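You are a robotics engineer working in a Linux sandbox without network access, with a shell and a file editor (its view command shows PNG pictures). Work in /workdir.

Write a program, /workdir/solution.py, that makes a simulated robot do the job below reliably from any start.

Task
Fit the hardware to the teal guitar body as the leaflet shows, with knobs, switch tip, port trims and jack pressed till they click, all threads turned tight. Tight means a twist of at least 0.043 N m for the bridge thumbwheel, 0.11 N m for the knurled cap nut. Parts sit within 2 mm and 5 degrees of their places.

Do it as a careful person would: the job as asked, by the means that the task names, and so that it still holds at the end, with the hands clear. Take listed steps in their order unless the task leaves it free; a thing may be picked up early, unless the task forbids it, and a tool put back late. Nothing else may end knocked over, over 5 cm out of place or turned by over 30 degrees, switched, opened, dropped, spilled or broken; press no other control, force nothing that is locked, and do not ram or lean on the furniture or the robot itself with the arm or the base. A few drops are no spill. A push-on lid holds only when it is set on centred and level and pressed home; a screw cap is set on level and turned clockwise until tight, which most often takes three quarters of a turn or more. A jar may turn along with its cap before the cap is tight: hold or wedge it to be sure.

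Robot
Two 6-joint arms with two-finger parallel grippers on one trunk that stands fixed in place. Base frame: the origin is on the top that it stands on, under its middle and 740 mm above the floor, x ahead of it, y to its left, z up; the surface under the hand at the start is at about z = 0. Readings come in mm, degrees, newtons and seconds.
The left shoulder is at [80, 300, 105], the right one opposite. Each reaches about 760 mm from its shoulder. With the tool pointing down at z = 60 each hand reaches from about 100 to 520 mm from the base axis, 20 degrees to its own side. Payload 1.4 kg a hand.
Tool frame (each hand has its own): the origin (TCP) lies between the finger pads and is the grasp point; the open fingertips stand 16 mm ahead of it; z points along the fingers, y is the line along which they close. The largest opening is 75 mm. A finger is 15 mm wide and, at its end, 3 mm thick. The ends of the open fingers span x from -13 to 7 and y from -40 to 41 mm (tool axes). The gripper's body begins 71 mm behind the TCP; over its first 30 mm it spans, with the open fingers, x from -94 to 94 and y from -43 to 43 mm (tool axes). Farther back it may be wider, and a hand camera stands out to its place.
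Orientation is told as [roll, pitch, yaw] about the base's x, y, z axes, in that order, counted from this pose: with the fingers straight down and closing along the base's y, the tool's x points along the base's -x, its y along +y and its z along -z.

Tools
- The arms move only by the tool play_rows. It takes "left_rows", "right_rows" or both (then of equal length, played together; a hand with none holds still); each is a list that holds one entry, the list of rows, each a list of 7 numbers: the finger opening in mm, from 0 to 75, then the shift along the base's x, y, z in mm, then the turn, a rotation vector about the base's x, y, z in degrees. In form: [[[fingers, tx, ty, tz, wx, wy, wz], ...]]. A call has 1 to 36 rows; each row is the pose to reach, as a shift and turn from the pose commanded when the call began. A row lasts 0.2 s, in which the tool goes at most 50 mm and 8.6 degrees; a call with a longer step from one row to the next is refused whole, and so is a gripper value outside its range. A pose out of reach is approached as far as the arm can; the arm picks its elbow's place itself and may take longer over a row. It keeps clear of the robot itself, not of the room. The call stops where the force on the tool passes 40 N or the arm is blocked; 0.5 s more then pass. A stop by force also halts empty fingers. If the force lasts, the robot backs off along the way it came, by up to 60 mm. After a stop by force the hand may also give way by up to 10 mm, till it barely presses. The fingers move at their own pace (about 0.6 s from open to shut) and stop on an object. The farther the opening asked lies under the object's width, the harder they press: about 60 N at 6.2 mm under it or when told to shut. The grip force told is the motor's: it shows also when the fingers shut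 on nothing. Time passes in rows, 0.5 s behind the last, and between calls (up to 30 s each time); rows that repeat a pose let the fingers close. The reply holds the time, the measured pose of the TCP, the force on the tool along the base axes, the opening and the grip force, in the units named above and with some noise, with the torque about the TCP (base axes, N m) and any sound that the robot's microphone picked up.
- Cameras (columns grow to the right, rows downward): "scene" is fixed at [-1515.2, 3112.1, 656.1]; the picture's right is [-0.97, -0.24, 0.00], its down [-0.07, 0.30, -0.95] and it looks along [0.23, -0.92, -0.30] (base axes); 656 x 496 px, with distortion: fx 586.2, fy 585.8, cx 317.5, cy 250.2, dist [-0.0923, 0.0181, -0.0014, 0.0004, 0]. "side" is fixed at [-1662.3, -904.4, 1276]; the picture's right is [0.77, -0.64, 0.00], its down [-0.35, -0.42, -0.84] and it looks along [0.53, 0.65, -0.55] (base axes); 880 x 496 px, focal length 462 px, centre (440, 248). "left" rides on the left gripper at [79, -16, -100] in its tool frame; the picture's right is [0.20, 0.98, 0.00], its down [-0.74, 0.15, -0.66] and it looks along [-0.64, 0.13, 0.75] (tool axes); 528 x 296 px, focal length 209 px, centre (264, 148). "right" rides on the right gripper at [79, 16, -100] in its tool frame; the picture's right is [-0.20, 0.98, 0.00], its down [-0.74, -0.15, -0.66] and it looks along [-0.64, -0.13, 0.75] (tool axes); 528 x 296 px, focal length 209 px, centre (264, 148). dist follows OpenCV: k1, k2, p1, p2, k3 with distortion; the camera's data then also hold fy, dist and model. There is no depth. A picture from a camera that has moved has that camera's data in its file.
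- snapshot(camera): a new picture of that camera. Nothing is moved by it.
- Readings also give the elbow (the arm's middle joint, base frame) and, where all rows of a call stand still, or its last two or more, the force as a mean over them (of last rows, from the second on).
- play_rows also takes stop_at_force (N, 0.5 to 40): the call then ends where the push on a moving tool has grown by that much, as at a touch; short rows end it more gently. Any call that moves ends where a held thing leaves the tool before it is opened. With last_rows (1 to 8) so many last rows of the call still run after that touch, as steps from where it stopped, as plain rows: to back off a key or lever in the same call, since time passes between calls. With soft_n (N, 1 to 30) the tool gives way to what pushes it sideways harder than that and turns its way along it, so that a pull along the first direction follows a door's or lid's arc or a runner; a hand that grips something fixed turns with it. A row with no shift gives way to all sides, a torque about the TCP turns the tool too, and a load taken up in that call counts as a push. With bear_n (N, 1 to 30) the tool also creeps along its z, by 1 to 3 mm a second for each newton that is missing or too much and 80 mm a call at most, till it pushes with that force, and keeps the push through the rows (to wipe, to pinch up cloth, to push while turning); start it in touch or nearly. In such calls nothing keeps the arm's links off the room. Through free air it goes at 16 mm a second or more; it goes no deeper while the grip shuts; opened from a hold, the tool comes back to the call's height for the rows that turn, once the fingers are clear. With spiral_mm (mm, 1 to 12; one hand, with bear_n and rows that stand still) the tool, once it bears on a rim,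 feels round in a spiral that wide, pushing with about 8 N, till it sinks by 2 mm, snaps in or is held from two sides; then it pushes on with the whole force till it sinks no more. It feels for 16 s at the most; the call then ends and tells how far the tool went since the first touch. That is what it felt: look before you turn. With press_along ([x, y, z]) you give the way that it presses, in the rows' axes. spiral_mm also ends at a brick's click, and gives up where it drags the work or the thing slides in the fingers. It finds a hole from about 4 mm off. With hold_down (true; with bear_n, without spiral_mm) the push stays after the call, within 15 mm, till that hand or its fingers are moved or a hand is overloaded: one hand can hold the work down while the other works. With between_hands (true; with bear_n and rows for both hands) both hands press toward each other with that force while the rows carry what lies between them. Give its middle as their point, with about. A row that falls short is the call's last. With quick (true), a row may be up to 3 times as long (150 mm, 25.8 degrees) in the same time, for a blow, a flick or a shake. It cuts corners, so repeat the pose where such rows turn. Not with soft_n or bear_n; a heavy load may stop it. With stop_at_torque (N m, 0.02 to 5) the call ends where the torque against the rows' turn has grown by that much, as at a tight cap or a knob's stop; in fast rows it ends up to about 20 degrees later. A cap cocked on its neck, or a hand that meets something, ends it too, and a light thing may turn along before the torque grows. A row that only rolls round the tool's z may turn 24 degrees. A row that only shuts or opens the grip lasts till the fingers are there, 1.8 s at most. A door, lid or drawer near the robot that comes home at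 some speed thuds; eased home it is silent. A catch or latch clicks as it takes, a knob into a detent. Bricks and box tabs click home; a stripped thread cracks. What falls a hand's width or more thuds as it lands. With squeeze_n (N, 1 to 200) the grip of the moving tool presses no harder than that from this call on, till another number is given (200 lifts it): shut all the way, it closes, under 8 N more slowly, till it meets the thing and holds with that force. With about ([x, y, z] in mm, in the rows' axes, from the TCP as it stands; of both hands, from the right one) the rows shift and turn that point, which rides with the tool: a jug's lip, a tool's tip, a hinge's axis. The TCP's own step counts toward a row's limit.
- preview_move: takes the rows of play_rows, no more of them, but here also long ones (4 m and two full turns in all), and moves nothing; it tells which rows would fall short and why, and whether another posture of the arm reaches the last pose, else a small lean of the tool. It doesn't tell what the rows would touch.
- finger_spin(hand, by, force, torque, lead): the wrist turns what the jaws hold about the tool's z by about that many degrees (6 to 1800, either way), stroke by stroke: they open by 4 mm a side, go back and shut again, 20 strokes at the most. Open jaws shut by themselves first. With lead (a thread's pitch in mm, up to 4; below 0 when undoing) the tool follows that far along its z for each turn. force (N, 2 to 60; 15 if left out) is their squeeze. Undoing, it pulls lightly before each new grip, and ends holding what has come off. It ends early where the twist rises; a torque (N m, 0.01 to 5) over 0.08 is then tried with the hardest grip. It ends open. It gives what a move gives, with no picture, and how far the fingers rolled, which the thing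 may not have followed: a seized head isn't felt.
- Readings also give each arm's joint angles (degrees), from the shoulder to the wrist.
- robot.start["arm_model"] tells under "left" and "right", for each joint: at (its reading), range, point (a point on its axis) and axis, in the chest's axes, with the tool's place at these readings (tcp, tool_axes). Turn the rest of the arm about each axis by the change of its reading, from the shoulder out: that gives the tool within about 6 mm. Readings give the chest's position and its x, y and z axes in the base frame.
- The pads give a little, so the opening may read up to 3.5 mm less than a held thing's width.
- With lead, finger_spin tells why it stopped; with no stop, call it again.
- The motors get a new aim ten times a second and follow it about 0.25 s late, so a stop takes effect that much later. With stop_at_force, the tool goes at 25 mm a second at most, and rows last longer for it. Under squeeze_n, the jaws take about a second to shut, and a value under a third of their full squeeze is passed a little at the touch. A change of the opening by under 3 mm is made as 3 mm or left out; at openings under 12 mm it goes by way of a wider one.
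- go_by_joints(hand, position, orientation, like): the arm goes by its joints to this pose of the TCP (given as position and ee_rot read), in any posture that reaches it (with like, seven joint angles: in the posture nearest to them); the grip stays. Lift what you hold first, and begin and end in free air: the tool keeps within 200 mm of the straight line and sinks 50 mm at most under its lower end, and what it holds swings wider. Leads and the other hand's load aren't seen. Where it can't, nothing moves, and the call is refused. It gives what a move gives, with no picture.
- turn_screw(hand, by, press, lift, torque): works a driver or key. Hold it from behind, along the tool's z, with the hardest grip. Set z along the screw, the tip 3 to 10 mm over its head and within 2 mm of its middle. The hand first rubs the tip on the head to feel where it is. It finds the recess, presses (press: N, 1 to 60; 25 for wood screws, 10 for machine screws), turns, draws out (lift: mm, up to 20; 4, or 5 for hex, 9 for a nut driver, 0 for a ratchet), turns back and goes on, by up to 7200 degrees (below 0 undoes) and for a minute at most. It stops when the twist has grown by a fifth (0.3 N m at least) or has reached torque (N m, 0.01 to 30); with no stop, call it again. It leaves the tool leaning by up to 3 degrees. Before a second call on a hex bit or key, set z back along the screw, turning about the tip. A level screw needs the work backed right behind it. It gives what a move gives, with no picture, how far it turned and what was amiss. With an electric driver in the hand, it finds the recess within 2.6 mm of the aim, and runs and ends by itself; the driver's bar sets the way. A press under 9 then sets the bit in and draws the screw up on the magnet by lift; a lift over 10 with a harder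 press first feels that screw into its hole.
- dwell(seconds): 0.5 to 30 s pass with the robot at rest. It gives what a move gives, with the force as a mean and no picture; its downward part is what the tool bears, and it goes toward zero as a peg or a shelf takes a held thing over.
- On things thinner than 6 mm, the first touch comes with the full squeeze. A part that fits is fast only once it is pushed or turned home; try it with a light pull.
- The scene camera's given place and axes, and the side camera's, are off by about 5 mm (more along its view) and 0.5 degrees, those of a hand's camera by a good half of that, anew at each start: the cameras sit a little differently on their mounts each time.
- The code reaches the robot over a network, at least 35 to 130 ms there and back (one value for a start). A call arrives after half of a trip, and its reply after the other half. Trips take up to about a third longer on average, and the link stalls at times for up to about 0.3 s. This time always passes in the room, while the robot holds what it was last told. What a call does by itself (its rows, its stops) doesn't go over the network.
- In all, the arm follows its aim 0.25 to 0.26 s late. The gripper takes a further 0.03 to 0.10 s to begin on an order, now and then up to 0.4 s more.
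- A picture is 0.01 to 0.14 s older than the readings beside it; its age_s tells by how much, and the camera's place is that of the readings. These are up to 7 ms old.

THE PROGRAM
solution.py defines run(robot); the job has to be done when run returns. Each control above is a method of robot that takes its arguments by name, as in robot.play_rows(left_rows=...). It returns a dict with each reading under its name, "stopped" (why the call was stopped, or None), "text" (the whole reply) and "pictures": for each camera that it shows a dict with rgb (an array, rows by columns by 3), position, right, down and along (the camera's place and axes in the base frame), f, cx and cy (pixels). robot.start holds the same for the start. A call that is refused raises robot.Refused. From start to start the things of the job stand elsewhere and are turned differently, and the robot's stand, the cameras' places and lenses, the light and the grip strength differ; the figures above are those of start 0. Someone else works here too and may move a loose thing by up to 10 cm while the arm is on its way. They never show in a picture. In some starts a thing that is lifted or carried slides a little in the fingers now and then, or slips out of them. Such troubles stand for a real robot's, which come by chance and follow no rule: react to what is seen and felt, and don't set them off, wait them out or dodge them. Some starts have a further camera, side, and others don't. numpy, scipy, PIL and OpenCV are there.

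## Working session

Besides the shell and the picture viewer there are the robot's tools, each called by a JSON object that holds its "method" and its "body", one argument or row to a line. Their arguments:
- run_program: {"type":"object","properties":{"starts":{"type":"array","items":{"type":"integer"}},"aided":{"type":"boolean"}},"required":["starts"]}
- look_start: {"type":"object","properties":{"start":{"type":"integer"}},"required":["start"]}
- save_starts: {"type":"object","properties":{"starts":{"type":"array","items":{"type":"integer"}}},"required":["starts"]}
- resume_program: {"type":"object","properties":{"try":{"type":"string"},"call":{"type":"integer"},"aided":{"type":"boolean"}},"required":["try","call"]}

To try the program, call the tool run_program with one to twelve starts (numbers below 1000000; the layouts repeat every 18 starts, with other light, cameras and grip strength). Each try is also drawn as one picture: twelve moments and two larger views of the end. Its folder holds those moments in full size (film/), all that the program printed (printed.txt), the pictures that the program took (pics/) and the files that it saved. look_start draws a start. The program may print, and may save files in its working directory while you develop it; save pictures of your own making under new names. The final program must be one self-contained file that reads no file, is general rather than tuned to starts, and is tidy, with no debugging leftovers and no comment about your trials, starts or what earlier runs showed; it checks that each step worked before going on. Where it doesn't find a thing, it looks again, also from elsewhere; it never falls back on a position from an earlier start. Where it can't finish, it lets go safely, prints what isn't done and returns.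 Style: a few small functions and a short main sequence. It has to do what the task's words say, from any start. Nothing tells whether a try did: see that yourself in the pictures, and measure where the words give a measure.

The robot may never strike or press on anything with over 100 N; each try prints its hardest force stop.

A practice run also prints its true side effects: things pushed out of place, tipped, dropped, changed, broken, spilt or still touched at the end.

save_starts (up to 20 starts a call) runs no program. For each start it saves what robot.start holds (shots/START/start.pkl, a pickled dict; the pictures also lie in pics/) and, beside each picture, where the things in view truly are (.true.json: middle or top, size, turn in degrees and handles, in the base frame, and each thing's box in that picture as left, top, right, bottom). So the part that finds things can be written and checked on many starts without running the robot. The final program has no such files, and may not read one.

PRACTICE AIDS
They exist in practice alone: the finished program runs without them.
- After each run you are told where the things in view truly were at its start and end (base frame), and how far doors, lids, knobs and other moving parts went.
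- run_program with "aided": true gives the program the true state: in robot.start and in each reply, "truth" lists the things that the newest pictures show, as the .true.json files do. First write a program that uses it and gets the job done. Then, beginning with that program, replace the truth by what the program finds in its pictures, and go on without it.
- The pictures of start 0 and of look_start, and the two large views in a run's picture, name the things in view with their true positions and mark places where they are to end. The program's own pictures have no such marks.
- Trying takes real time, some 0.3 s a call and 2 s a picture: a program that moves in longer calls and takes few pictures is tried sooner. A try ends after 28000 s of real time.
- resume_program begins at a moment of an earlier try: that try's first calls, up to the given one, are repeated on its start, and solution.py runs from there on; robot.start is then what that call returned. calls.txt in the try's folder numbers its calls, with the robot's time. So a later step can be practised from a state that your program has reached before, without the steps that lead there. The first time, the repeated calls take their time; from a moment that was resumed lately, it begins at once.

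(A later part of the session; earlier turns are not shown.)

```bash
cd /workdir/src; cat p5_scene.py
```

```text
# ------------------------------------------------------------------------------------ the bench

CORNER, EXTENT = np.array([-300, -1150]), np.array([1250, 2300])
FREE_RADIUS = 440
SIGHT = 500  # how far off a part can be made out
SURE = 0.7   # the share of its edges that proves a thing
FIXTURES = [drum(0, 0, 55, [0, 60], None), drum(0, 0, 32, [0, 800], None),
            *[piece for y in (300, -300) for piece in (block(60, y, 40, 105, 5, [0, 58], None),
                                                       drum(60, y, 55, [0, 165], None))]]


def cells(size):
    """The middles of the bench's cells of this size, as rows along x."""
    return (CORNER + size * (grid(*map(np.arange, EXTENT // size)) + 0.5)).reshape(*EXTENT // size, 2)


def disc(radius):
    return cv2.getStructuringElement(cv2.MORPH_ELLIPSE, (2 * radius + 1,) * 2)


class Terrain:
    """The heights of everything on the bench, with three widths of margin around it."""
    NARROW, WIDE, VERY_WIDE = range(3)

    def __init__(self, walls, solids):
        heights = np.kron(walls, np.ones((5, 5), np.float32))
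        for points in sorted(solids, key=lambda points: points[:, 2].max()):
            paint(heights, (points[:, 1::-1] - CORNER[::-1]) / 2, float(points[:, 2].max()))
        heights = np.maximum(heights, np.kron(walls, np.ones((5, 5), np.float32)))
        self.maps = [cv2.dilate(heights, disc(radius)) for radius in (1, 4, 20)]

    def clearance(self, points, margin):
        """How high the lowest of each set of points is above what lies under it."""
        index = np.clip((points[..., :2] - CORNER) // 2, 0, EXTENT // 2 - 1).astype(int)
        return (points[..., 2] - self.maps[margin][index[..., 0], index[..., 1]]).min(-1)


@dataclass(eq=False)
class Thing:
    """Something on the bench. Things that ride on one another share a place; loose parts have a rest.

    A part is upset when it lies on the body, aslant or overturned.
    """
    kind: Kind
    place: Place
    offset: np.ndarray
    rest: Rest = None
    shape: list = None
    upset: bool = False

    @property
    def pose(self):
        return self.place.pose @ self.offset

    @property
    def model(self):
        if self.rest and self.rest.look:
            return self.rest.look, self.pose @ inv(self.rest.pose)
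        return self.shape or self.kind.shape, self.pose


def clash(first, second):
    """Whether two things would stand on much the same ground, so that one of them is mistaken."""
    hulls = [hull_of(carry(thing.pose, thing.kind.points)[:, :2]) for thing in (first, second)]
    return (cv2.intersectConvexConvex(*hulls)[0] > 0.3 * min(map(cv2.contourArea, hulls))
            or first.kind is second.kind and norm(step_to(first.pose, second.pose)[:2]) < 18)


def model_of(things):
    return [thing.model for thing in sorted(things, key=lambda thing: thing.kind is BODY or -thing.pose[2, 3] - thing.kind.height)]


def things_at(rest, level):
    """The thing that rests at a level pose, and what it carries."""
    place = Place(level)
    riders = [Thing(kind, place, offset, UPRIGHTS[kind]) for kind, offset in PEGS if rest.kind is BOARD]
    return [Thing(rest.kind, place, rest.pose, rest, upset=bool(rest.look) or level[2, 3] > 1), *riders]


def match_model(view, model, frame, doubt, reach=10):
    """Finds a model near where it is expected, given the doubt about the camera's pose."""
    distance, angle = 3 * doubt
    start = slide(view, model, frame[:3, 3], int(min(reach + view.f * np.radians(angle), 36)))
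    lever = distance + np.radians(angle) * norm(frame[:3, 3] - view.camera[:3, 3])
    spread = 10 + lever, 10 + lever, 1 + lever, 0.3 + angle, 0.3 + angle, 3 + angle
    return fit(view, model, frame, spread, (10, 7, 5, 3, 2, 1.5) if angle > 1.5 else (4, 3, 2, 1.5, 1.5), start)


def best_covers(view, evidence, middle, patches, turns=1):
    """The three level poses near a point in which flat patches, each with a weight and margin, cover the most evidence."""
    pixels = view.project(middle + raised_to(grid(*[np.arange(-360, 361, 4)] * 2), 0))
    image = np.where(view.shows(pixels), view.at(evidence, pixels), 0).astype(np.float32).reshape(181, 181)
    trials = []
    for yaw in range(0, 360 // turns, 6):
        pattern = np.zeros((101, 101), np.float32)
        for points, *how in patches:
            paint(pattern, carry(flat(yaw=yaw), points)[:, 1::-1] / 4 + 50.5, *how)
        _, score, _, at = cv2.minMaxLoc(cv2.matchTemplate(image, pattern, cv2.TM_CCORR))
        trials.append((score, flat(*middle + (4 * at[1] - 160, 4 * at[0] - 160, 0), yaw)))
    return [T for _, T in sorted(trials, key=lambda trial: -trial[0])[:3]]


def seek_body(view, model, doubt):
    """Finds the guitar body anywhere in a picture, by what breaks its lacquer; gives its pose and the match."""
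    teal = view.teal() & (view.hidden == 0)
    if teal.sum() < 1500:
        return np.eye(4), Match(np.eye(4))
    middle = view.on_level(np.median(np.argwhere(teal), 0)[::-1], BODY_TOP)
    patches = [(carry(T, piece.points), 0.3 if piece is BODY.shape[-1] else -1) for shape, T in model[::-1] for piece in shape[::-1]]
    return max(((T, match_model(view, moved(T, model), T, np.maximum(doubt, (1, 0.6))))
                for T in best_covers(view, 2 * teal - 1, middle, patches)),
               key=lambda found: found[1].support * min(found[1].count, 300))


def seated(kind, T):
    """What shows of a part in a pose on or in the body."""
    return sunk(kind.shape, BODY_TOP - T[2, 3]) if T[2, 3] < BODY_TOP else kind.shape


def blobs(view, known):
    """The outlines of the whole, unexplained patches on the bench top; no part is green."""
    green = cv2.dilate(np.uint8(cv2.GaussianBlur(view.colour[..., 1], (0, 0), 1) < -0.22), disc(3))
    odd = cv2.morphologyEx(np.uint8(~view.bare) & ~green & ~view.shadow(known, 2), cv2.MORPH_CLOSE, disc(1))
    by_bench = cv2.dilate(np.uint8(view.bare), disc(2))
    for outline in cv2.findContours(odd & ~view.hidden, cv2.RETR_EXTERNAL, cv2.CHAIN_APPROX_NONE)[0]:
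        pixels = outline[:, 0] + 0.5
        if (cv2.contourArea(outline) > 25 and view.at(by_bench, pixels).mean() > 0.25
                and view.shows(pixels[:, None] + grid((-1, 1), (-1, 1)), 1).all()):
            yield hull_of((pixels[:, None] + grid((-0.2, 0.2), (-0.2, 0.2))).reshape(-1, 2))


def middle_of(hull):
    moments = cv2.moments(hull)
    return np.array([moments['m10'], moments['m01']]) / moments['m00']


def cover_with(view, hull, rest):
    """Lays a resting thing over a patch in all its turns; gives the overlaps and level poses, best first."""
    points = np.vstack([carry(thing.offset, thing.kind.points) for thing in things_at(rest, np.eye(4))])
    z, area, trials = points[:, 2].max() / 2, cv2.contourArea(hull), []
    middle = view.on_level(middle_of(hull), z)
    for yaw in np.arange(0, 360 / rest.turns, 5) if rest.turns < ROUND else [0]:
        level = flat(*middle[:2], 0, yaw)
        for _ in range(2):
            outline = hull_of(view.project(carry(level, points)))
            if not 0.4 < cv2.contourArea(outline) / area < 2.5:
                break
            level = pose(middle - view.on_level(middle_of(outline), z)) @ level
        else:
            common = cv2.intersectConvexConvex(outline, hull)[0]
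            trials.append((common / (area + cv2.contourArea(outline) - common), level))
    return sorted(trials, key=lambda trial: -trial[0])


def identify(view, hull, rests):
    """The things that a patch shows, or none."""
    best, found = 0.3, []
    if norm(view.on_level(middle_of(hull), 10) - view.camera[:3, 3]) > SIGHT - 20:
        return found
    patch = np.zeros_like(view.hidden)
    paint(patch, hull, 1)
    colour, glare = view.colour[patch > 0].mean(0), (view.rgb[patch > 0, 1] > 235).mean()
    for rest in rests:
        likeness = np.exp(-0.5 * norm((colour - COLOURS[rest.kind]) / (0.6, 0.2, 0.22 + glare)) ** 4)
        for overlap, level in cover_with(view, hull, rest)[:1] if likeness > best else []:
            for turn in (0, 180)[:(overlap > 0.5) * (1 + (rest.turns == 1))]:
                things = things_at(rest, level @ flat(yaw=turn))
                model = model_of(things)
                start = slide(view, model, level[:3, 3], 2 + int(np.sqrt(cv2.contourArea(hull)) * (1 - overlap)))
                match = fit(view, model, level, (9, 9, 0.01, 0.01, 0.01, 6), (4, 3, 2, 1.5), start)
                note('cand', rest.kind.name, rest.turns, level[:2, 3], overlap, match.support, match.count, likeness, colour)  # dev
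                if likeness * overlap * match.support > best:
                    best, found = likeness * overlap * match.support, things_at(rest, match.move @ things[0].place.pose)
                    found[0].place.merit = best
    return found


class Scene:
    """What is known of the bench: the things on it, and where its top is bare."""

    def __init__(self, gauges):
        self.gauges, self.things, self.empty_pegs = gauges, [], []
        self.bare = np.zeros(EXTENT // 10, bool)

    def find(self, kind):
        return [thing for thing in self.things if thing.kind is kind]

    def loose(self, kind):
        return [thing for thing in self.find(kind) if thing.rest]

    def remove(self, things):
        self.things = [thing for thing in self.things if thing not in things]

    def take(self, thing):
        """Notes that a thing was picked up."""
        self.remove([thing])
        self.empty_pegs += [peg[1, 3] for _, peg in PEGS if np.array_equal(peg, thing.offset)]

    def lacking(self, kind):
        return len(self.find(kind)) < STOCK.get(kind, sum(rider is kind for rider, _ in PEGS))

    def group(self, place):
        return [thing for thing in self.things if thing.place is place]

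    def without(self, view, place):
        """A view that leaves out all but what is at a place, and the body under it."""
        others = [thing for thing in self.things if thing.place is not place]
        return view.behind(model_of(thing for thing in others if thing.kind is not BODY or place.first[2, 3] < BODY_TOP / 2))

    def sight(self, arm, view, place, level, match, seen):
        """Takes in that a picture shows a place at match.move @ level; only a clear sighting proves that it has moved far."""
        level = match.move @ level
        sighting = arm.joints, arm.ways, inv(level) @ view.camera, arm.gauge.weight(match)
        surprise, group = arm.gauge.surprise((place, *sighting)), self.group(place)
        note('sight', group[-1].kind.name, match.support, match.count, surprise, step_to(place.pose, level))  # dev
        if surprise > 6:
            if match.support < (SURE * (norm(step_to(place.pose, level)[:2]) > 12) if group[0].rest else 0.55):
                return
            place = Place(flat(*level[:2, 3], place.first[2, 3], yaw_of(level)))
            for thing in group:
                thing.place = place
        arm.gauge.sightings.append((place, *sighting))
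        place.merit, seen[place] = max(place.merit, 0.3), match.support

    def check_place(self, arm, view, place, seen):
        """Looks for the things of a place near where they are expected."""
        model, own, loose = model_of(self.group(place)), self.without(view, place), self.group(place)[0].rest
        farthest, fewest = (SIGHT, 20) if loose else (650, 150)
        if norm(place.pose[:3, 3] - view.camera[:3, 3]) < farthest and len(own.edges(model)[0]) >= fewest:
            match = match_model(own, model, place.pose, arm.gauge.camera_doubt(arm.joints))
            faint = loose and match.support > 0.3 and view.stands_out(moved(match.move, model), view.bare) > 0.6
            if (match.support > 0.45 or faint) and match.count >= fewest:
                self.sight(arm, view, place, place.pose, match, seen)
            else:  # dev
                note('unmatched', self.group(place)[-1].kind.name, match.support, match.count, view.stands_out(moved(match.move, model), view.bare))  # dev

    def check_body(self, arm, view, seen):
        """Looks for the body where it is expected, then all over the picture."""
        model = [(BODY.shape, np.eye(4))]
        for body in self.find(BODY):
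            self.check_place(arm, view, body.place, seen)
            model = moved(inv(body.pose), model_of(self.group(body.place)))
        if not seen:
            level, match = seek_body(view, model, arm.gauge.camera_doubt(arm.joints))
            if match.support > 0.55 and match.count > 220:
                self.things = self.things or [Thing(BODY, Place(level), np.eye(4))]
                self.sight(arm, view, self.find(BODY)[0].place, level, match, seen)

    def refine(self, arm, view, rounds=1):
        adjust(self.gauges, rounds)
        view.camera = arm.camera

    def update(self, arm, view):
        """Learns all that a picture shows, and refines the gauges by it; gives how well each place shows."""
        seen = {}
        self.check_body(arm, view, seen)
        self.refine(arm, view, 2)
        if arm.gauge.camera_doubt(arm.joints)[1] < 0.75:
            for place in dict.fromkeys(thing.place for thing in self.things if thing.rest):
                self.check_place(arm, view, place, seen)
            self.refine(arm, view)
            self.forget(view, seen)
            self.discover(arm, view, seen)
            self.refine(arm, view)
            self.map_bare(view)
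        return seen

    def forget(self, view, seen):
        """Doubts, and in the end forgets, the things in whose place a picture shows the bare bench."""
        for thing in [thing for thing in self.things if thing.rest and thing.place not in seen]:
            covered = view.shadow(model_of([thing]), 0) > 0
            if covered.sum() > 60 and view.shows(view.project(carry(thing.pose, thing.kind.points))).all():
                thing.place.merit *= 0.25 if view.bare[covered].mean() > 0.8 else 1
                if view.bare[covered].mean() > 0.8: note('gone', thing.kind.name, thing.pose[:2, 3], thing.place.merit)  # dev
        self.remove([thing for thing in self.things if thing.place.merit < 0.07])

    def admit(self, arm, view, things, seen):
        """Takes in newly identified things, unless something surer is known to lie there."""
        place = things[0].place
        match = match_model(view, model_of(things), place.pose, arm.gauge.camera_doubt(arm.joints), 1)
        rivals = [thing for thing in self.things if thing.rest and clash(thing, things[0])]
        if match.support < 0.33 or any(seen.get(rival.place, 0) > match.support - 0.07 for rival in rivals):
            return
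        for rival in rivals:
            rival.place.merit *= 0.9
        if all(rival.place.merit < place.merit or self.group(rival.place)[0].rest is things[0].rest for rival in rivals):
            note('new', things[0].kind.name, place.pose[:2, 3], yaw_of(place.pose), place.merit)  # dev
            self.remove([thing for rival in rivals for thing in self.group(rival.place)])
            self.things += things[:1] + [rider for rider in things[1:] if rider.offset[1, 3] not in self.empty_pegs]
            self.sight(arm, view, place, place.pose, match, seen)

    def discover(self, arm, view, seen):
        """Takes in what is new in a picture."""
        known = model_of(thing for thing in self.things if seen.get(thing.place, 0) >= SURE or not thing.rest or thing.upset)
        rests = [rest for rest in RESTS if not rest.look and (rest.kind in STOCK or self.find(BOARD) and self.lacking(rest.kind))]
        for hull in blobs(view, known):
            self.bare &= norm(cells(10) - view.on_level(middle_of(hull), 0)[:2]) >= 16 * (cv2.contourArea(hull) > 60)
            if things := identify(view, hull, rests):
                self.admit(arm, view, things, seen)

    def map_bare(self, view):
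        """The bench counts as bare where a picture shows it, and right around the known things."""
        points, known = raised_to(cells(10), 0), [(FIXTURES, np.eye(4)), *model_of(self.things)]
        pixels, depths, beside = view.project(points), view.depth(points), np.zeros(self.bare.shape, np.uint8)
        for solid in solids_of(known):
            paint(beside, (solid[:, 1::-1] - CORNER[::-1]) / 10, 1, 3)
        shown, explained = (view.at(cv2.erode(np.uint8(mask), disc(1)), pixels) > 0
                            for mask in (view.bare, view.bare | view.shadow(known, 3)))
        self.bare |= (shown | explained & (beside > 0)) & view.shows(pixels) & (depths > 50) & (depths < 650)

    def islands(self):
        """The patches that were never seen bare, short of those too large for a part."""
        _, labels, sizes, _ = cv2.connectedComponentsWithStats(cv2.morphologyEx(
            (~self.bare).astype(np.uint8), cv2.MORPH_OPEN, np.ones((2, 2))), connectivity=4)
        return [cells(10)[labels == k] for k in range(1, len(sizes)) if max(sizes[k, 2:4]) < 34]

    def terrain(self, others=(), but=None):
        """Where the top was never seen bare, out of the arms' free ground, something tall is assumed; past its rim, a wall."""
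        near = np.min([norm(cells(10) - shoulder[:2, 3]) for shoulder in SHOULDERS.values()], 0) < FREE_RADIUS
        unknown = cv2.medianBlur(np.uint8(~self.bare & ~near), 5)
        bench = np.zeros_like(unknown)
        paint(bench, np.argwhere(unknown == 0)[:, ::-1] + 0.5, 1)
        walls = np.minimum(90 + 20 * cv2.distanceTransform(unknown, cv2.DIST_L2, 3), 300)
        walls += np.minimum(60 * cv2.distanceTransform(1 - bench, cv2.DIST_L2, 3), 600)
        things = model_of(thing for thing in self.things if thing is not but)
        return Terrain(unknown * walls, [*solids_of([(FIXTURES, np.eye(4)), *things]), *others])


class Hunt:
    """The search for a part that fell near a pose: the best guesses from each picture are tried on all of them.

    It may lie in any rest on the bench or the body, flat or aslant, or in one of some seats, given in the body's frame.
    """
    FLAT, ASLANT, SEATED = np.array([(6, 6, 0.01, 0.01, 0.01, 6), (6, 6, 5, 10, 10, 6), (0.7, 0.7, 4, 1, 1, 1)])

    def __init__(self, scene, kind, where, seats):
        self.kind, self.where, self.seats, self.body = kind, where, seats, scene.find(BODY)[0]
        self.others = [thing for thing in scene.things if thing is not self.body]
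        self.pictures, self.guesses, self.best, self.merit = [], [], None, 0

    def covers(self, view, rest, evidence):
        """Things of a rest that would cover the most evidence."""
        solids, half = solids_of([(self.kind.shape, rest.pose)]), carry(rest.pose, self.kind.points)[:, 2].max() / 2
        patches = [*[(points, -0.3, 3) for points in solids], *[(points, 1) for points in solids]]
        for z in (0, BODY_TOP):
            for T in best_covers(view, evidence, np.r_[self.where[:2, 3], z + half], patches, rest.turns):
                level = flat(z=-half) @ T
                if within(hull_of(OUTLINE), carry(inv(self.body.pose), [T[:3, 3]])[:, :2], 0)[0] == bool(z):
                    yield from things_at(rest, slide(view, model_of(things_at(rest, level)), T[:3, 3], 12) @ level)

    def fitted(self, view, explained, guess, spread, reaches=(3, 2, 1.5)):
        """How well a picture bears a guess out, and that guess moved to where it fits best."""
        match = fit(view, [guess.model], pose(guess.pose[:3, 3]), spread, reaches)
        T = match.move @ guess.pose
        place = Place(flat(*T[:2, 3], guess.place.first[2, 3], yaw_of(T @ inv(guess.rest.pose))))
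        guess = replace(guess, place=place, offset=inv(place.pose) @ T)
        points = carry(T, self.kind.points)
        shown = view.shows(view.project(points)).mean() * ramp(points[:, 2].min(), -7, -3)
        return match.support * ramp(view.stands_out([guess.model], explained), 0, 0.6) * ramp(match.count, 0, 70) * shown, guess

    def judged(self, guess, spread, trust):
        """The merit of a guess in its three best pictures, once all of them have refined it."""
        for picture in self.pictures:
            merit, refined = self.fitted(*picture, guess, spread / 3, (5, 3, 2, 1.5))
            guess = refined if merit > 0.3 else guess
        merits = sorted(self.fitted(*picture, guess, (0.7, 0.7, 0.3, 0.3, 0.3, 0.5))[0] for picture in self.pictures)
        note('judged', self.kind.name, tilt_of(guess.rest.pose), trust, guess.pose[:3, 3], tilt_of(guess.pose), merits, trust * sum(merits[-3:]) / 3)  # dev
        return trust * sum(merits[-3:]) / 3, guess, spread, trust

    def add(self, view):
        on_body = view.shadow([self.body.model], 0) > 0
        plain = view.teal() | view.bare & ~on_body
        explained = plain | view.wood() & on_body | (view.shadow(model_of(self.others), 1) > 0)
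        self.pictures.append((view, explained))
        fresh = [(Thing(self.kind, self.body.place, T, UPRIGHTS[self.kind], seated(self.kind, self.body.pose @ T), True), self.SEATED, 1.1)
                 for T in self.seats]
        for rest in [rest for rest in RESTS if rest.kind is self.kind]:
            trust = 0.9 if rest.look else 1
            for guess in self.covers(view, rest, 1.0 * ~explained - plain):
                fresh += [(guess, self.FLAT, trust), (replace(guess, upset=True), self.ASLANT, 0.88 * trust)]
        fresh = [(*self.fitted(view, explained, guess, spread, (7, 5, 4, 3, 2, 1.5)), spread, trust) for guess, spread, trust in fresh]
        fresh.sort(key=lambda guess: -guess[0] * guess[3])
        self.guesses = sorted((self.judged(*guess[1:]) for guess in self.guesses[:6] + fresh[:8]), key=lambda guess: -guess[0])
        self.merit, self.best = self.guesses[0][:2] if self.guesses else (0, None)
```

```bash
cd /workdir/src; cat p2_shapes.py
```

```text
# ------------------------------------------------------------------------------------ shapes

# An edge's tone: how its inside differs from its outside in log brightness, redness and blueness,
# on the bench and on the teal lacquer.
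ANY, LIGHT, DARK, GOLD, WARM, COOL = range(6)
TONES = np.array([[(0, 0, 0), (1, -0.5, 0.5), (-1, -1, 1), (0, 0.3, -0.7), (0, 0.7, 0), (0.3, -1, 1)],
                  [(0, 0, 0), (0.6, 0.7, 0), (-0.6, 0.7, 0), (0, 0.5, -0.5), (0, 0.7, 0), (0.2, 0.8, 0)]])
GLARE = np.array([0.3, -0.6, 0])


@dataclass
class Piece:
    """A convex solid or a flat mark. Its outline in a picture is an edge, unless tone is None."""
    points: np.ndarray
    tone: int
    solid: bool = True


def block(x, y, half_x, half_y, corner, profile, tone):
    """A box with round corners; profile lists heights, or (height, inset) pairs."""
    rings, arc = [], np.linspace(0, 90, 4 if corner < 4 else 8)
    angles = np.radians(np.concatenate([arc + 90 * k for k in range(4)]))
    signs = np.repeat([(1, 1), (-1, 1), (-1, -1), (1, -1)], len(arc), axis=0)
    for level in profile:
        z, inset = level if isinstance(level, tuple) else (level, 0)
        ring = ((x, y) + signs * (half_x - corner, half_y - corner)
                + (corner - inset) * np.c_[np.cos(angles), np.sin(angles)])
        rings.append(np.c_[ring, np.full(len(ring), z)])
    return Piece(np.vstack(rings), tone, len(profile) > 1)


def drum(x, y, radius, profile, tone):
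    return block(x, y, radius, radius, radius, profile, tone)


def shiny(piece):
    """A solid whose sides look like what is around it, so that only its top face makes an edge."""
    return [Piece(piece.points[piece.points[:, 2] == piece.points[:, 2].max()], piece.tone, False), Piece(piece.points, None)]


def poles(z, tone):
    return [drum(x, y, 2.4, [z], tone) for x, y in grid([-9.5, 9.5], range(-25, 26, 10))]


def trim(radius):
    return [drum(0, 0, radius, [(12, 1.2), 13.3, 13.9, (15, 1)], GOLD), drum(0, 0, radius - 3.2, [(0, 1), 1.5, 12], GOLD),
            drum(0, 0, radius - 5.8, [15], DARK)]


def sunk(shape, level):
    """What shows of a shape that is sunk into a surface at this height."""
    return [Piece(np.maximum(piece.points, (-999, -999, level)), piece.tone, piece.solid)
            for piece in shape if piece.points[:, 2].max() > level]


@dataclass
class Grip:
    """Where the fingertips go on a part at rest, and how wide it is there; heading 0 closes along y."""
    point: tuple
    heading: float
    width: float
    cost: float = 0


@dataclass(eq=False)
class Kind:
    """A sort of thing. It looks the same in so many turns about its z axis."""
    name: str
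    shape: list
    turns: int
    grips: list = field(default_factory=list)

    def __post_init__(self):
        self.points = np.vstack([piece.points for piece in self.shape])
        self.height, self.radius = self.points[:, 2].max(), norm(self.points[:, :2]).max()


def end_grips(y, z, width):
    return [Grip((0, end, z), 90, width, OFF_CENTRE) for end in (y, -y)]


ROUND = 24
OFF_CENTRE = 120   # the cost of a grip that only serves to bring a part nearer
BODY_TOP = 38
CAVITIES = [(0, 0), (0, -84)]
SLOT, JACK_HOLE = (-95.1, 48), (-137.1, 63)
LARGE_PORT, SMALL_PORTS = (108.1, 26), [(116.1, 65.1), (93.1, -18)]
POSTS, STUDS = [(37, 45), (-37, 45)], [(42, 100), (-42, 100)]
SHAFTS, LEVER = [(0, y) for y in (63.4, 32.4, 1.4, -29.6)], (0, -63.5)
OUTLINE = np.array([(129, -182), (110, -195), (-31, -183), (-98, -137), (-151, 6), (-160, 47), (-160, 74),
                    (-153, 103), (-138, 130), (-116, 151), (-92, 163), (-56, 171), (38, 172), (114, 154),
                    (140, 138), (157, 119), (172, 85), (173, 45), (135, -167)])

BODY = Kind('guitar body', [
    *[block(*at, 35.7, 20, 3, [0], WARM) for at in CAVITIES], block(*SLOT, 12.8, 75.6, 5, [0], WARM),
    *[drum(*at, 12.3, [0], WARM) for at in SMALL_PORTS], drum(*LARGE_PORT, 16.3, [0], WARM),
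    drum(*JACK_HOLE, 7.6, [0], ANY),
    *[drum(*at, 6.1, [0, 2.2], WARM) for at in POSTS], *[drum(*at, 2.1, [2.2, 20], None) for at in POSTS],
    *[drum(*at, 7.1, [0, 3.3], WARM) for at in STUDS], *[drum(*at, 3, [3.3, 20], None) for at in STUDS],
    Piece(np.array([(*at, z) for at in OUTLINE for z in (-BODY_TOP, -0.1)]), None)], 1)
BOARD = Kind('peg board', [*shiny(block(0, 0, 20, 125, 1, [0, 14], GOLD)), drum(0, 100, 7.5, [14], DARK),
                           *[drum(0, y, 3, [14, 25], None) for y in range(-100, 100, 40)]], 1)
PICKUP_GRIPS = [Grip((0, 0, 14), 90, 38), Grip((0, 0, 14), 0, 70, 60), *end_grips(14, 14, 38)]
BLACK = Kind('black pickup', [block(0, 0, 19, 34.8, 6, [2, 22.8], DARK), block(0, 0, 19, 35, 1, [0, 2], None),
                              *poles(23.1, LIGHT)], 2, PICKUP_GRIPS)
SILVER = Kind('silver pickup', [*shiny(block(0, 0, 19.1, 35, 4.3, [0, 21.8], LIGHT)), *poles(22, DARK)], 2, PICKUP_GRIPS)
RING = Kind('pickup ring', [block(0, 0, 23, 45.5, 3.3, [7.8], LIGHT), block(0, 0, 19.55, 35.35, 2, [7.8], DARK),
                            *[block(x, 0, 1.7, 43, 1, [0, 7.8], None) for x in (21.3, -21.3)],
                            *[block(0, y, 22, 5.1, 1, [0, 7.8], None) for y in (40.4, -40.4)]], 2,
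            [Grip((0, 0, 2), 90, 46), *end_grips(34, 2, 46),
             *[Grip((x, 40.4, 3), heading, 10, OFF_CENTRE) for x, heading in ((0, 0), (0, 180), (11, 0), (-11, 180))]])
TAILPIECE = Kind('tailpiece', [*shiny(block(0, 0, 9, 51, 9, [0, 8], COOL)), block(0, 0, 7.5, 30.5, 1.5, [8, 10.5, (12, 1.4)], None),
                               *[drum(0, y, 3.3, [8], DARK) for y in (42, -42)]], 2,
                 [Grip((0, 0, 2), 90, 18), *end_grips(22, 2, 18)])
BRIDGE = Kind('bridge', [*[block(0, 0, 6.5, 43.5, 6.5, levels, GOLD) for levels in ([8], [0, 8])],
                         block(0, 0, 3, 29, 1, [8, 12], None), *[drum(0, y, 2.2, [8], DARK) for y in (37, -37)]], 2,
              [Grip((0, 0, 2), 90, 13), *end_grips(24, 2, 13)])
PANEL = Kind('control panel', [
    *shiny(block(0, 0, 17.5, 88, 17.5, [18, 20], COOL)),
    *[drum(*at, 11.8, [0, 18], None) for at in SHAFTS], block(*LEVER, 9, 11, 1, [0, 18], None),
    *[drum(*at, 2.9, [22.5, 33.5, (34.7, 1.2)], GOLD) for at in SHAFTS], *[drum(*at, 5.7, [20, 22.5], DARK) for at in SHAFTS],
    drum(*LEVER, 7.8, [20, 23], DARK), drum(*LEVER, 4.5, [23, 26], ANY), drum(*LEVER, 1.7, [26, 37], None)], 1,
    [Grip((*at, 24), heading, 6, OFF_CENTRE * (at != SHAFTS[2])) for at in SHAFTS[1:] for heading in range(0, 360, 30)])
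KNOB = Kind('knob', [drum(0, 0, 9.45, [0, 14.4, (17, 1.2), (17.8, 2.4)], DARK)], ROUND, [Grip((0, 0, 6), 0, 19)])
NUT = Kind('cap nut', [drum(0, 0, 8, [0, 11.7, (13.8, 1)], ANY), drum(0, 0, 7, [13.8], ANY)], ROUND, [Grip((0, 0, 6), 0, 16)])
WHEEL = Kind('thumbwheel', [drum(0, 0, 8.8, [0, 5.5], GOLD), drum(0, 0, 2.7, [5.5], DARK), drum(0, 0, 8.8, [5.5], GOLD)], ROUND,
             [Grip((0, 0, 1), 0, 18)])
TIP = Kind('switch tip', [drum(0, 0, 4.9, [(0, 0.7), 9.6, 13.4, (16.3, 1.2), (17.1, 2.4)], GOLD)], ROUND,
           [Grip((0, 0, 4), 0, 10)])
JACK = Kind('jack', [drum(0, 0, 7.3, [(0, 0.8), 1.5, 21], ANY), drum(0, 0, 11, [21, 23.5], ANY),
                     drum(0, 0, 7.5, [23.5, 29.5], ANY), drum(0, 0, 2.9, [29.5], DARK)], ROUND, [Grip((0, 0, 18), 0, 22)])
LARGE_TRIM = Kind('large port trim', trim(19.5), ROUND, [Grip((0, 0, 9), 0, 39)])
SMALL_TRIM = Kind('small port trim', trim(15.5), ROUND, [Grip((0, 0, 9), 0, 31)])
PEGS = [(kind, flat(0, y, 20)) for kind, y in zip((WHEEL, WHEEL, NUT, NUT, TIP), range(-100, 100, 40))]
COLOURS = {BOARD: (0.45, 0.24, -0.38), BLACK: (-0.42, 0.04, -0.04), SILVER: (0.35, 0.06, -0.07), RING: (0.2, 0.15, -0.2),
           TAILPIECE: (0.33, 0.05, -0.08), BRIDGE: (0.34, 0.17, -0.5), PANEL: (0.33, 0.04, -0.07), KNOB: (-0.6, 0.11, -0.08),
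           NUT: (0.15, 0.1, -0.1), WHEEL: (0.4, 0.2, -0.5), TIP: (0.2, 0.43, -0.75), JACK: (0.1, 0.09, -0.09),
           LARGE_TRIM: (0, 0.15, -0.38), SMALL_TRIM: (0, 0.15, -0.38)}
STOCK = {BOARD: 1, BLACK: 1, SILVER: 1, RING: 2, TAILPIECE: 1, BRIDGE: 1, PANEL: 1, KNOB: 4, JACK: 1,
         LARGE_TRIM: 1, SMALL_TRIM: 2}


@dataclass(eq=False)
class Rest:
    """A way in which a kind of thing lies, with the grips that it then offers; an overturned one has its own look."""
    kind: Kind
    pose: np.ndarray
    turns: int
    grips: list
    look: list = None


def overturned(kind, roll, turns, *girths):
    """The rest of a part that has rolled about its y axis; a girth gives a point of it, a heading and its width there."""
    points = carry(pose(turn=(0, roll, 0)), kind.points)
    T = pose((-(points[:, 0].min() + points[:, 0].max()) / 2, 0, -points[:, 2].min()), (0, roll, 0))
    solids = [Piece(carry(T, piece.points).round(2), piece.tone or ANY) for piece in kind.shape if piece.solid]
    look = [piece for solid in solids for piece in (shiny(solid) if kind in (SILVER, TAILPIECE) else [solid])]
    grips = [Grip(carry(T, point) - (0, 0, 4), heading + turn, width) for point, heading, width in girths for turn in (0, 180)]
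    return Rest(kind, T, turns, grips, look)


UPRIGHTS = {kind: Rest(kind, np.eye(4), kind.turns, kind.grips) for kind in (*STOCK, NUT, WHEEL, TIP)}
LYING_JACK = Rest(JACK, flat(z=9.7) @ pose(turn=(0, 80.5, 0)) @ flat(z=-15), 1,
                  [*[Grip((7.2, 0, 5.5), heading, 22) for heading in (0, 180)],
                   *[Grip((0, 0, 3), heading, 31, OFF_CENTRE) for heading in (90, 270)]])
FLIPPED = {**{kind: overturned(kind, 180, 2, ((0, 0, 10), 0, 70)) for kind in (BLACK, SILVER)},
           **{kind: overturned(kind, 180, 2, *[((0, y, 4.5), 90, kind.grips[0].width) for y in (0, 20, -20)])
              for kind in (TAILPIECE, BRIDGE)}}
RESTS = [
    *UPRIGHTS.values(), LYING_JACK, *FLIPPED.values(),
    *[overturned(kind, 90, 1, ((0, 0, 11), 0, 70), ((-5, 0, 11), 90, 22)) for kind in (BLACK, SILVER)],
    *[overturned(kind, 90, 1, *[((0, y, 6), 90, 12) for y in (0, 20, -20)]) for kind in (TAILPIECE, BRIDGE)],
    *[overturned(PANEL, roll, 1, *[((*at, 30), 0, 6) for at in SHAFTS[1:]]) for roll in (71, -71)],
    *[overturned(kind, 73, 1, ((0, 0, 13.5), 0, 2 * kind.radius)) for kind in (LARGE_TRIM, SMALL_TRIM)],
    *[overturned(kind, 180, ROUND, ((0, 0, 4), 0, 2 * kind.radius - 6.4)) for kind in (LARGE_TRIM, SMALL_TRIM)]]

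# A finger in sections across z; each has its corners on the camera's side and on the far side.
FINGER = np.array([[(5.9, 0, 14.3), (5.9, 3, 14.3), (-6.3, 0, 14.3), (-6.3, 3, 14.3)],
                   [(5.8, 0, -11.2), (5.8, 7.3, -11.2), (-27.4, 0.6, -11.2), (-27.4, 7.3, -11.2)],
                   [(5.8, 3.1, -55), (5.8, 25.5, -55), (-69.6, 3.9, -55), (-69.6, 15, -55)]])
FINGERTIP = 16


def hand_shape(gap):
    """The fingers and the palm, as the hand's camera sees them."""
    finger, root = FINGER + (0, gap / 2, 0), grid([-70, 8], gap / 2 + np.array([3, 29]), [-53, -75])
    return [*[Piece(np.vstack(finger[k:k + 2]) * (1, side, 1), DARK) for side in (1, -1) for k in (0, 1)],
            *[Piece(root * (1, side, 1), None) for side in (1, -1)], Piece(grid([-94, -3], [-62, 62], [-85, -61]), None)]


@cache
def finger_points(*gaps):
    """Points all over the fingers, at each of these openings."""
    points = []
    for z in (FINGERTIP, 12, 8, 4, 0, -5, -10, -15, -21, -27, -34, -41, -48, -55):
        near, far = np.transpose([np.interp(-z, -FINGER[:, 0, 2], c) for c in FINGER.reshape(3, 12).T]).reshape(2, 2, 3)
        points.append(np.linspace(near, far, 5).reshape(-1, 3) * (1, 1, 0) + (0, 0, z))
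    return np.vstack([(np.vstack(points) + (0, gap / 2, 0)) * (1, side, 1) for gap in gaps for side in (1, -1)])


@cache
def palm_points(side):
    """Points all over the gripper's body and its camera, which sits to one side."""
    across = side + np.linspace(-22, 22, 4)
    return np.vstack([grid(np.linspace(-94, 10, 7), np.linspace(-45, 45, 7), [-65, -100]),
                      grid([30, 55], across, [-100]), grid([80, 98], across, [-86]), grid([113], across, [-103, -125]),
                      grid([-80, -44, -8], [-35, 0, 35], [-130, -165, -200])])
```

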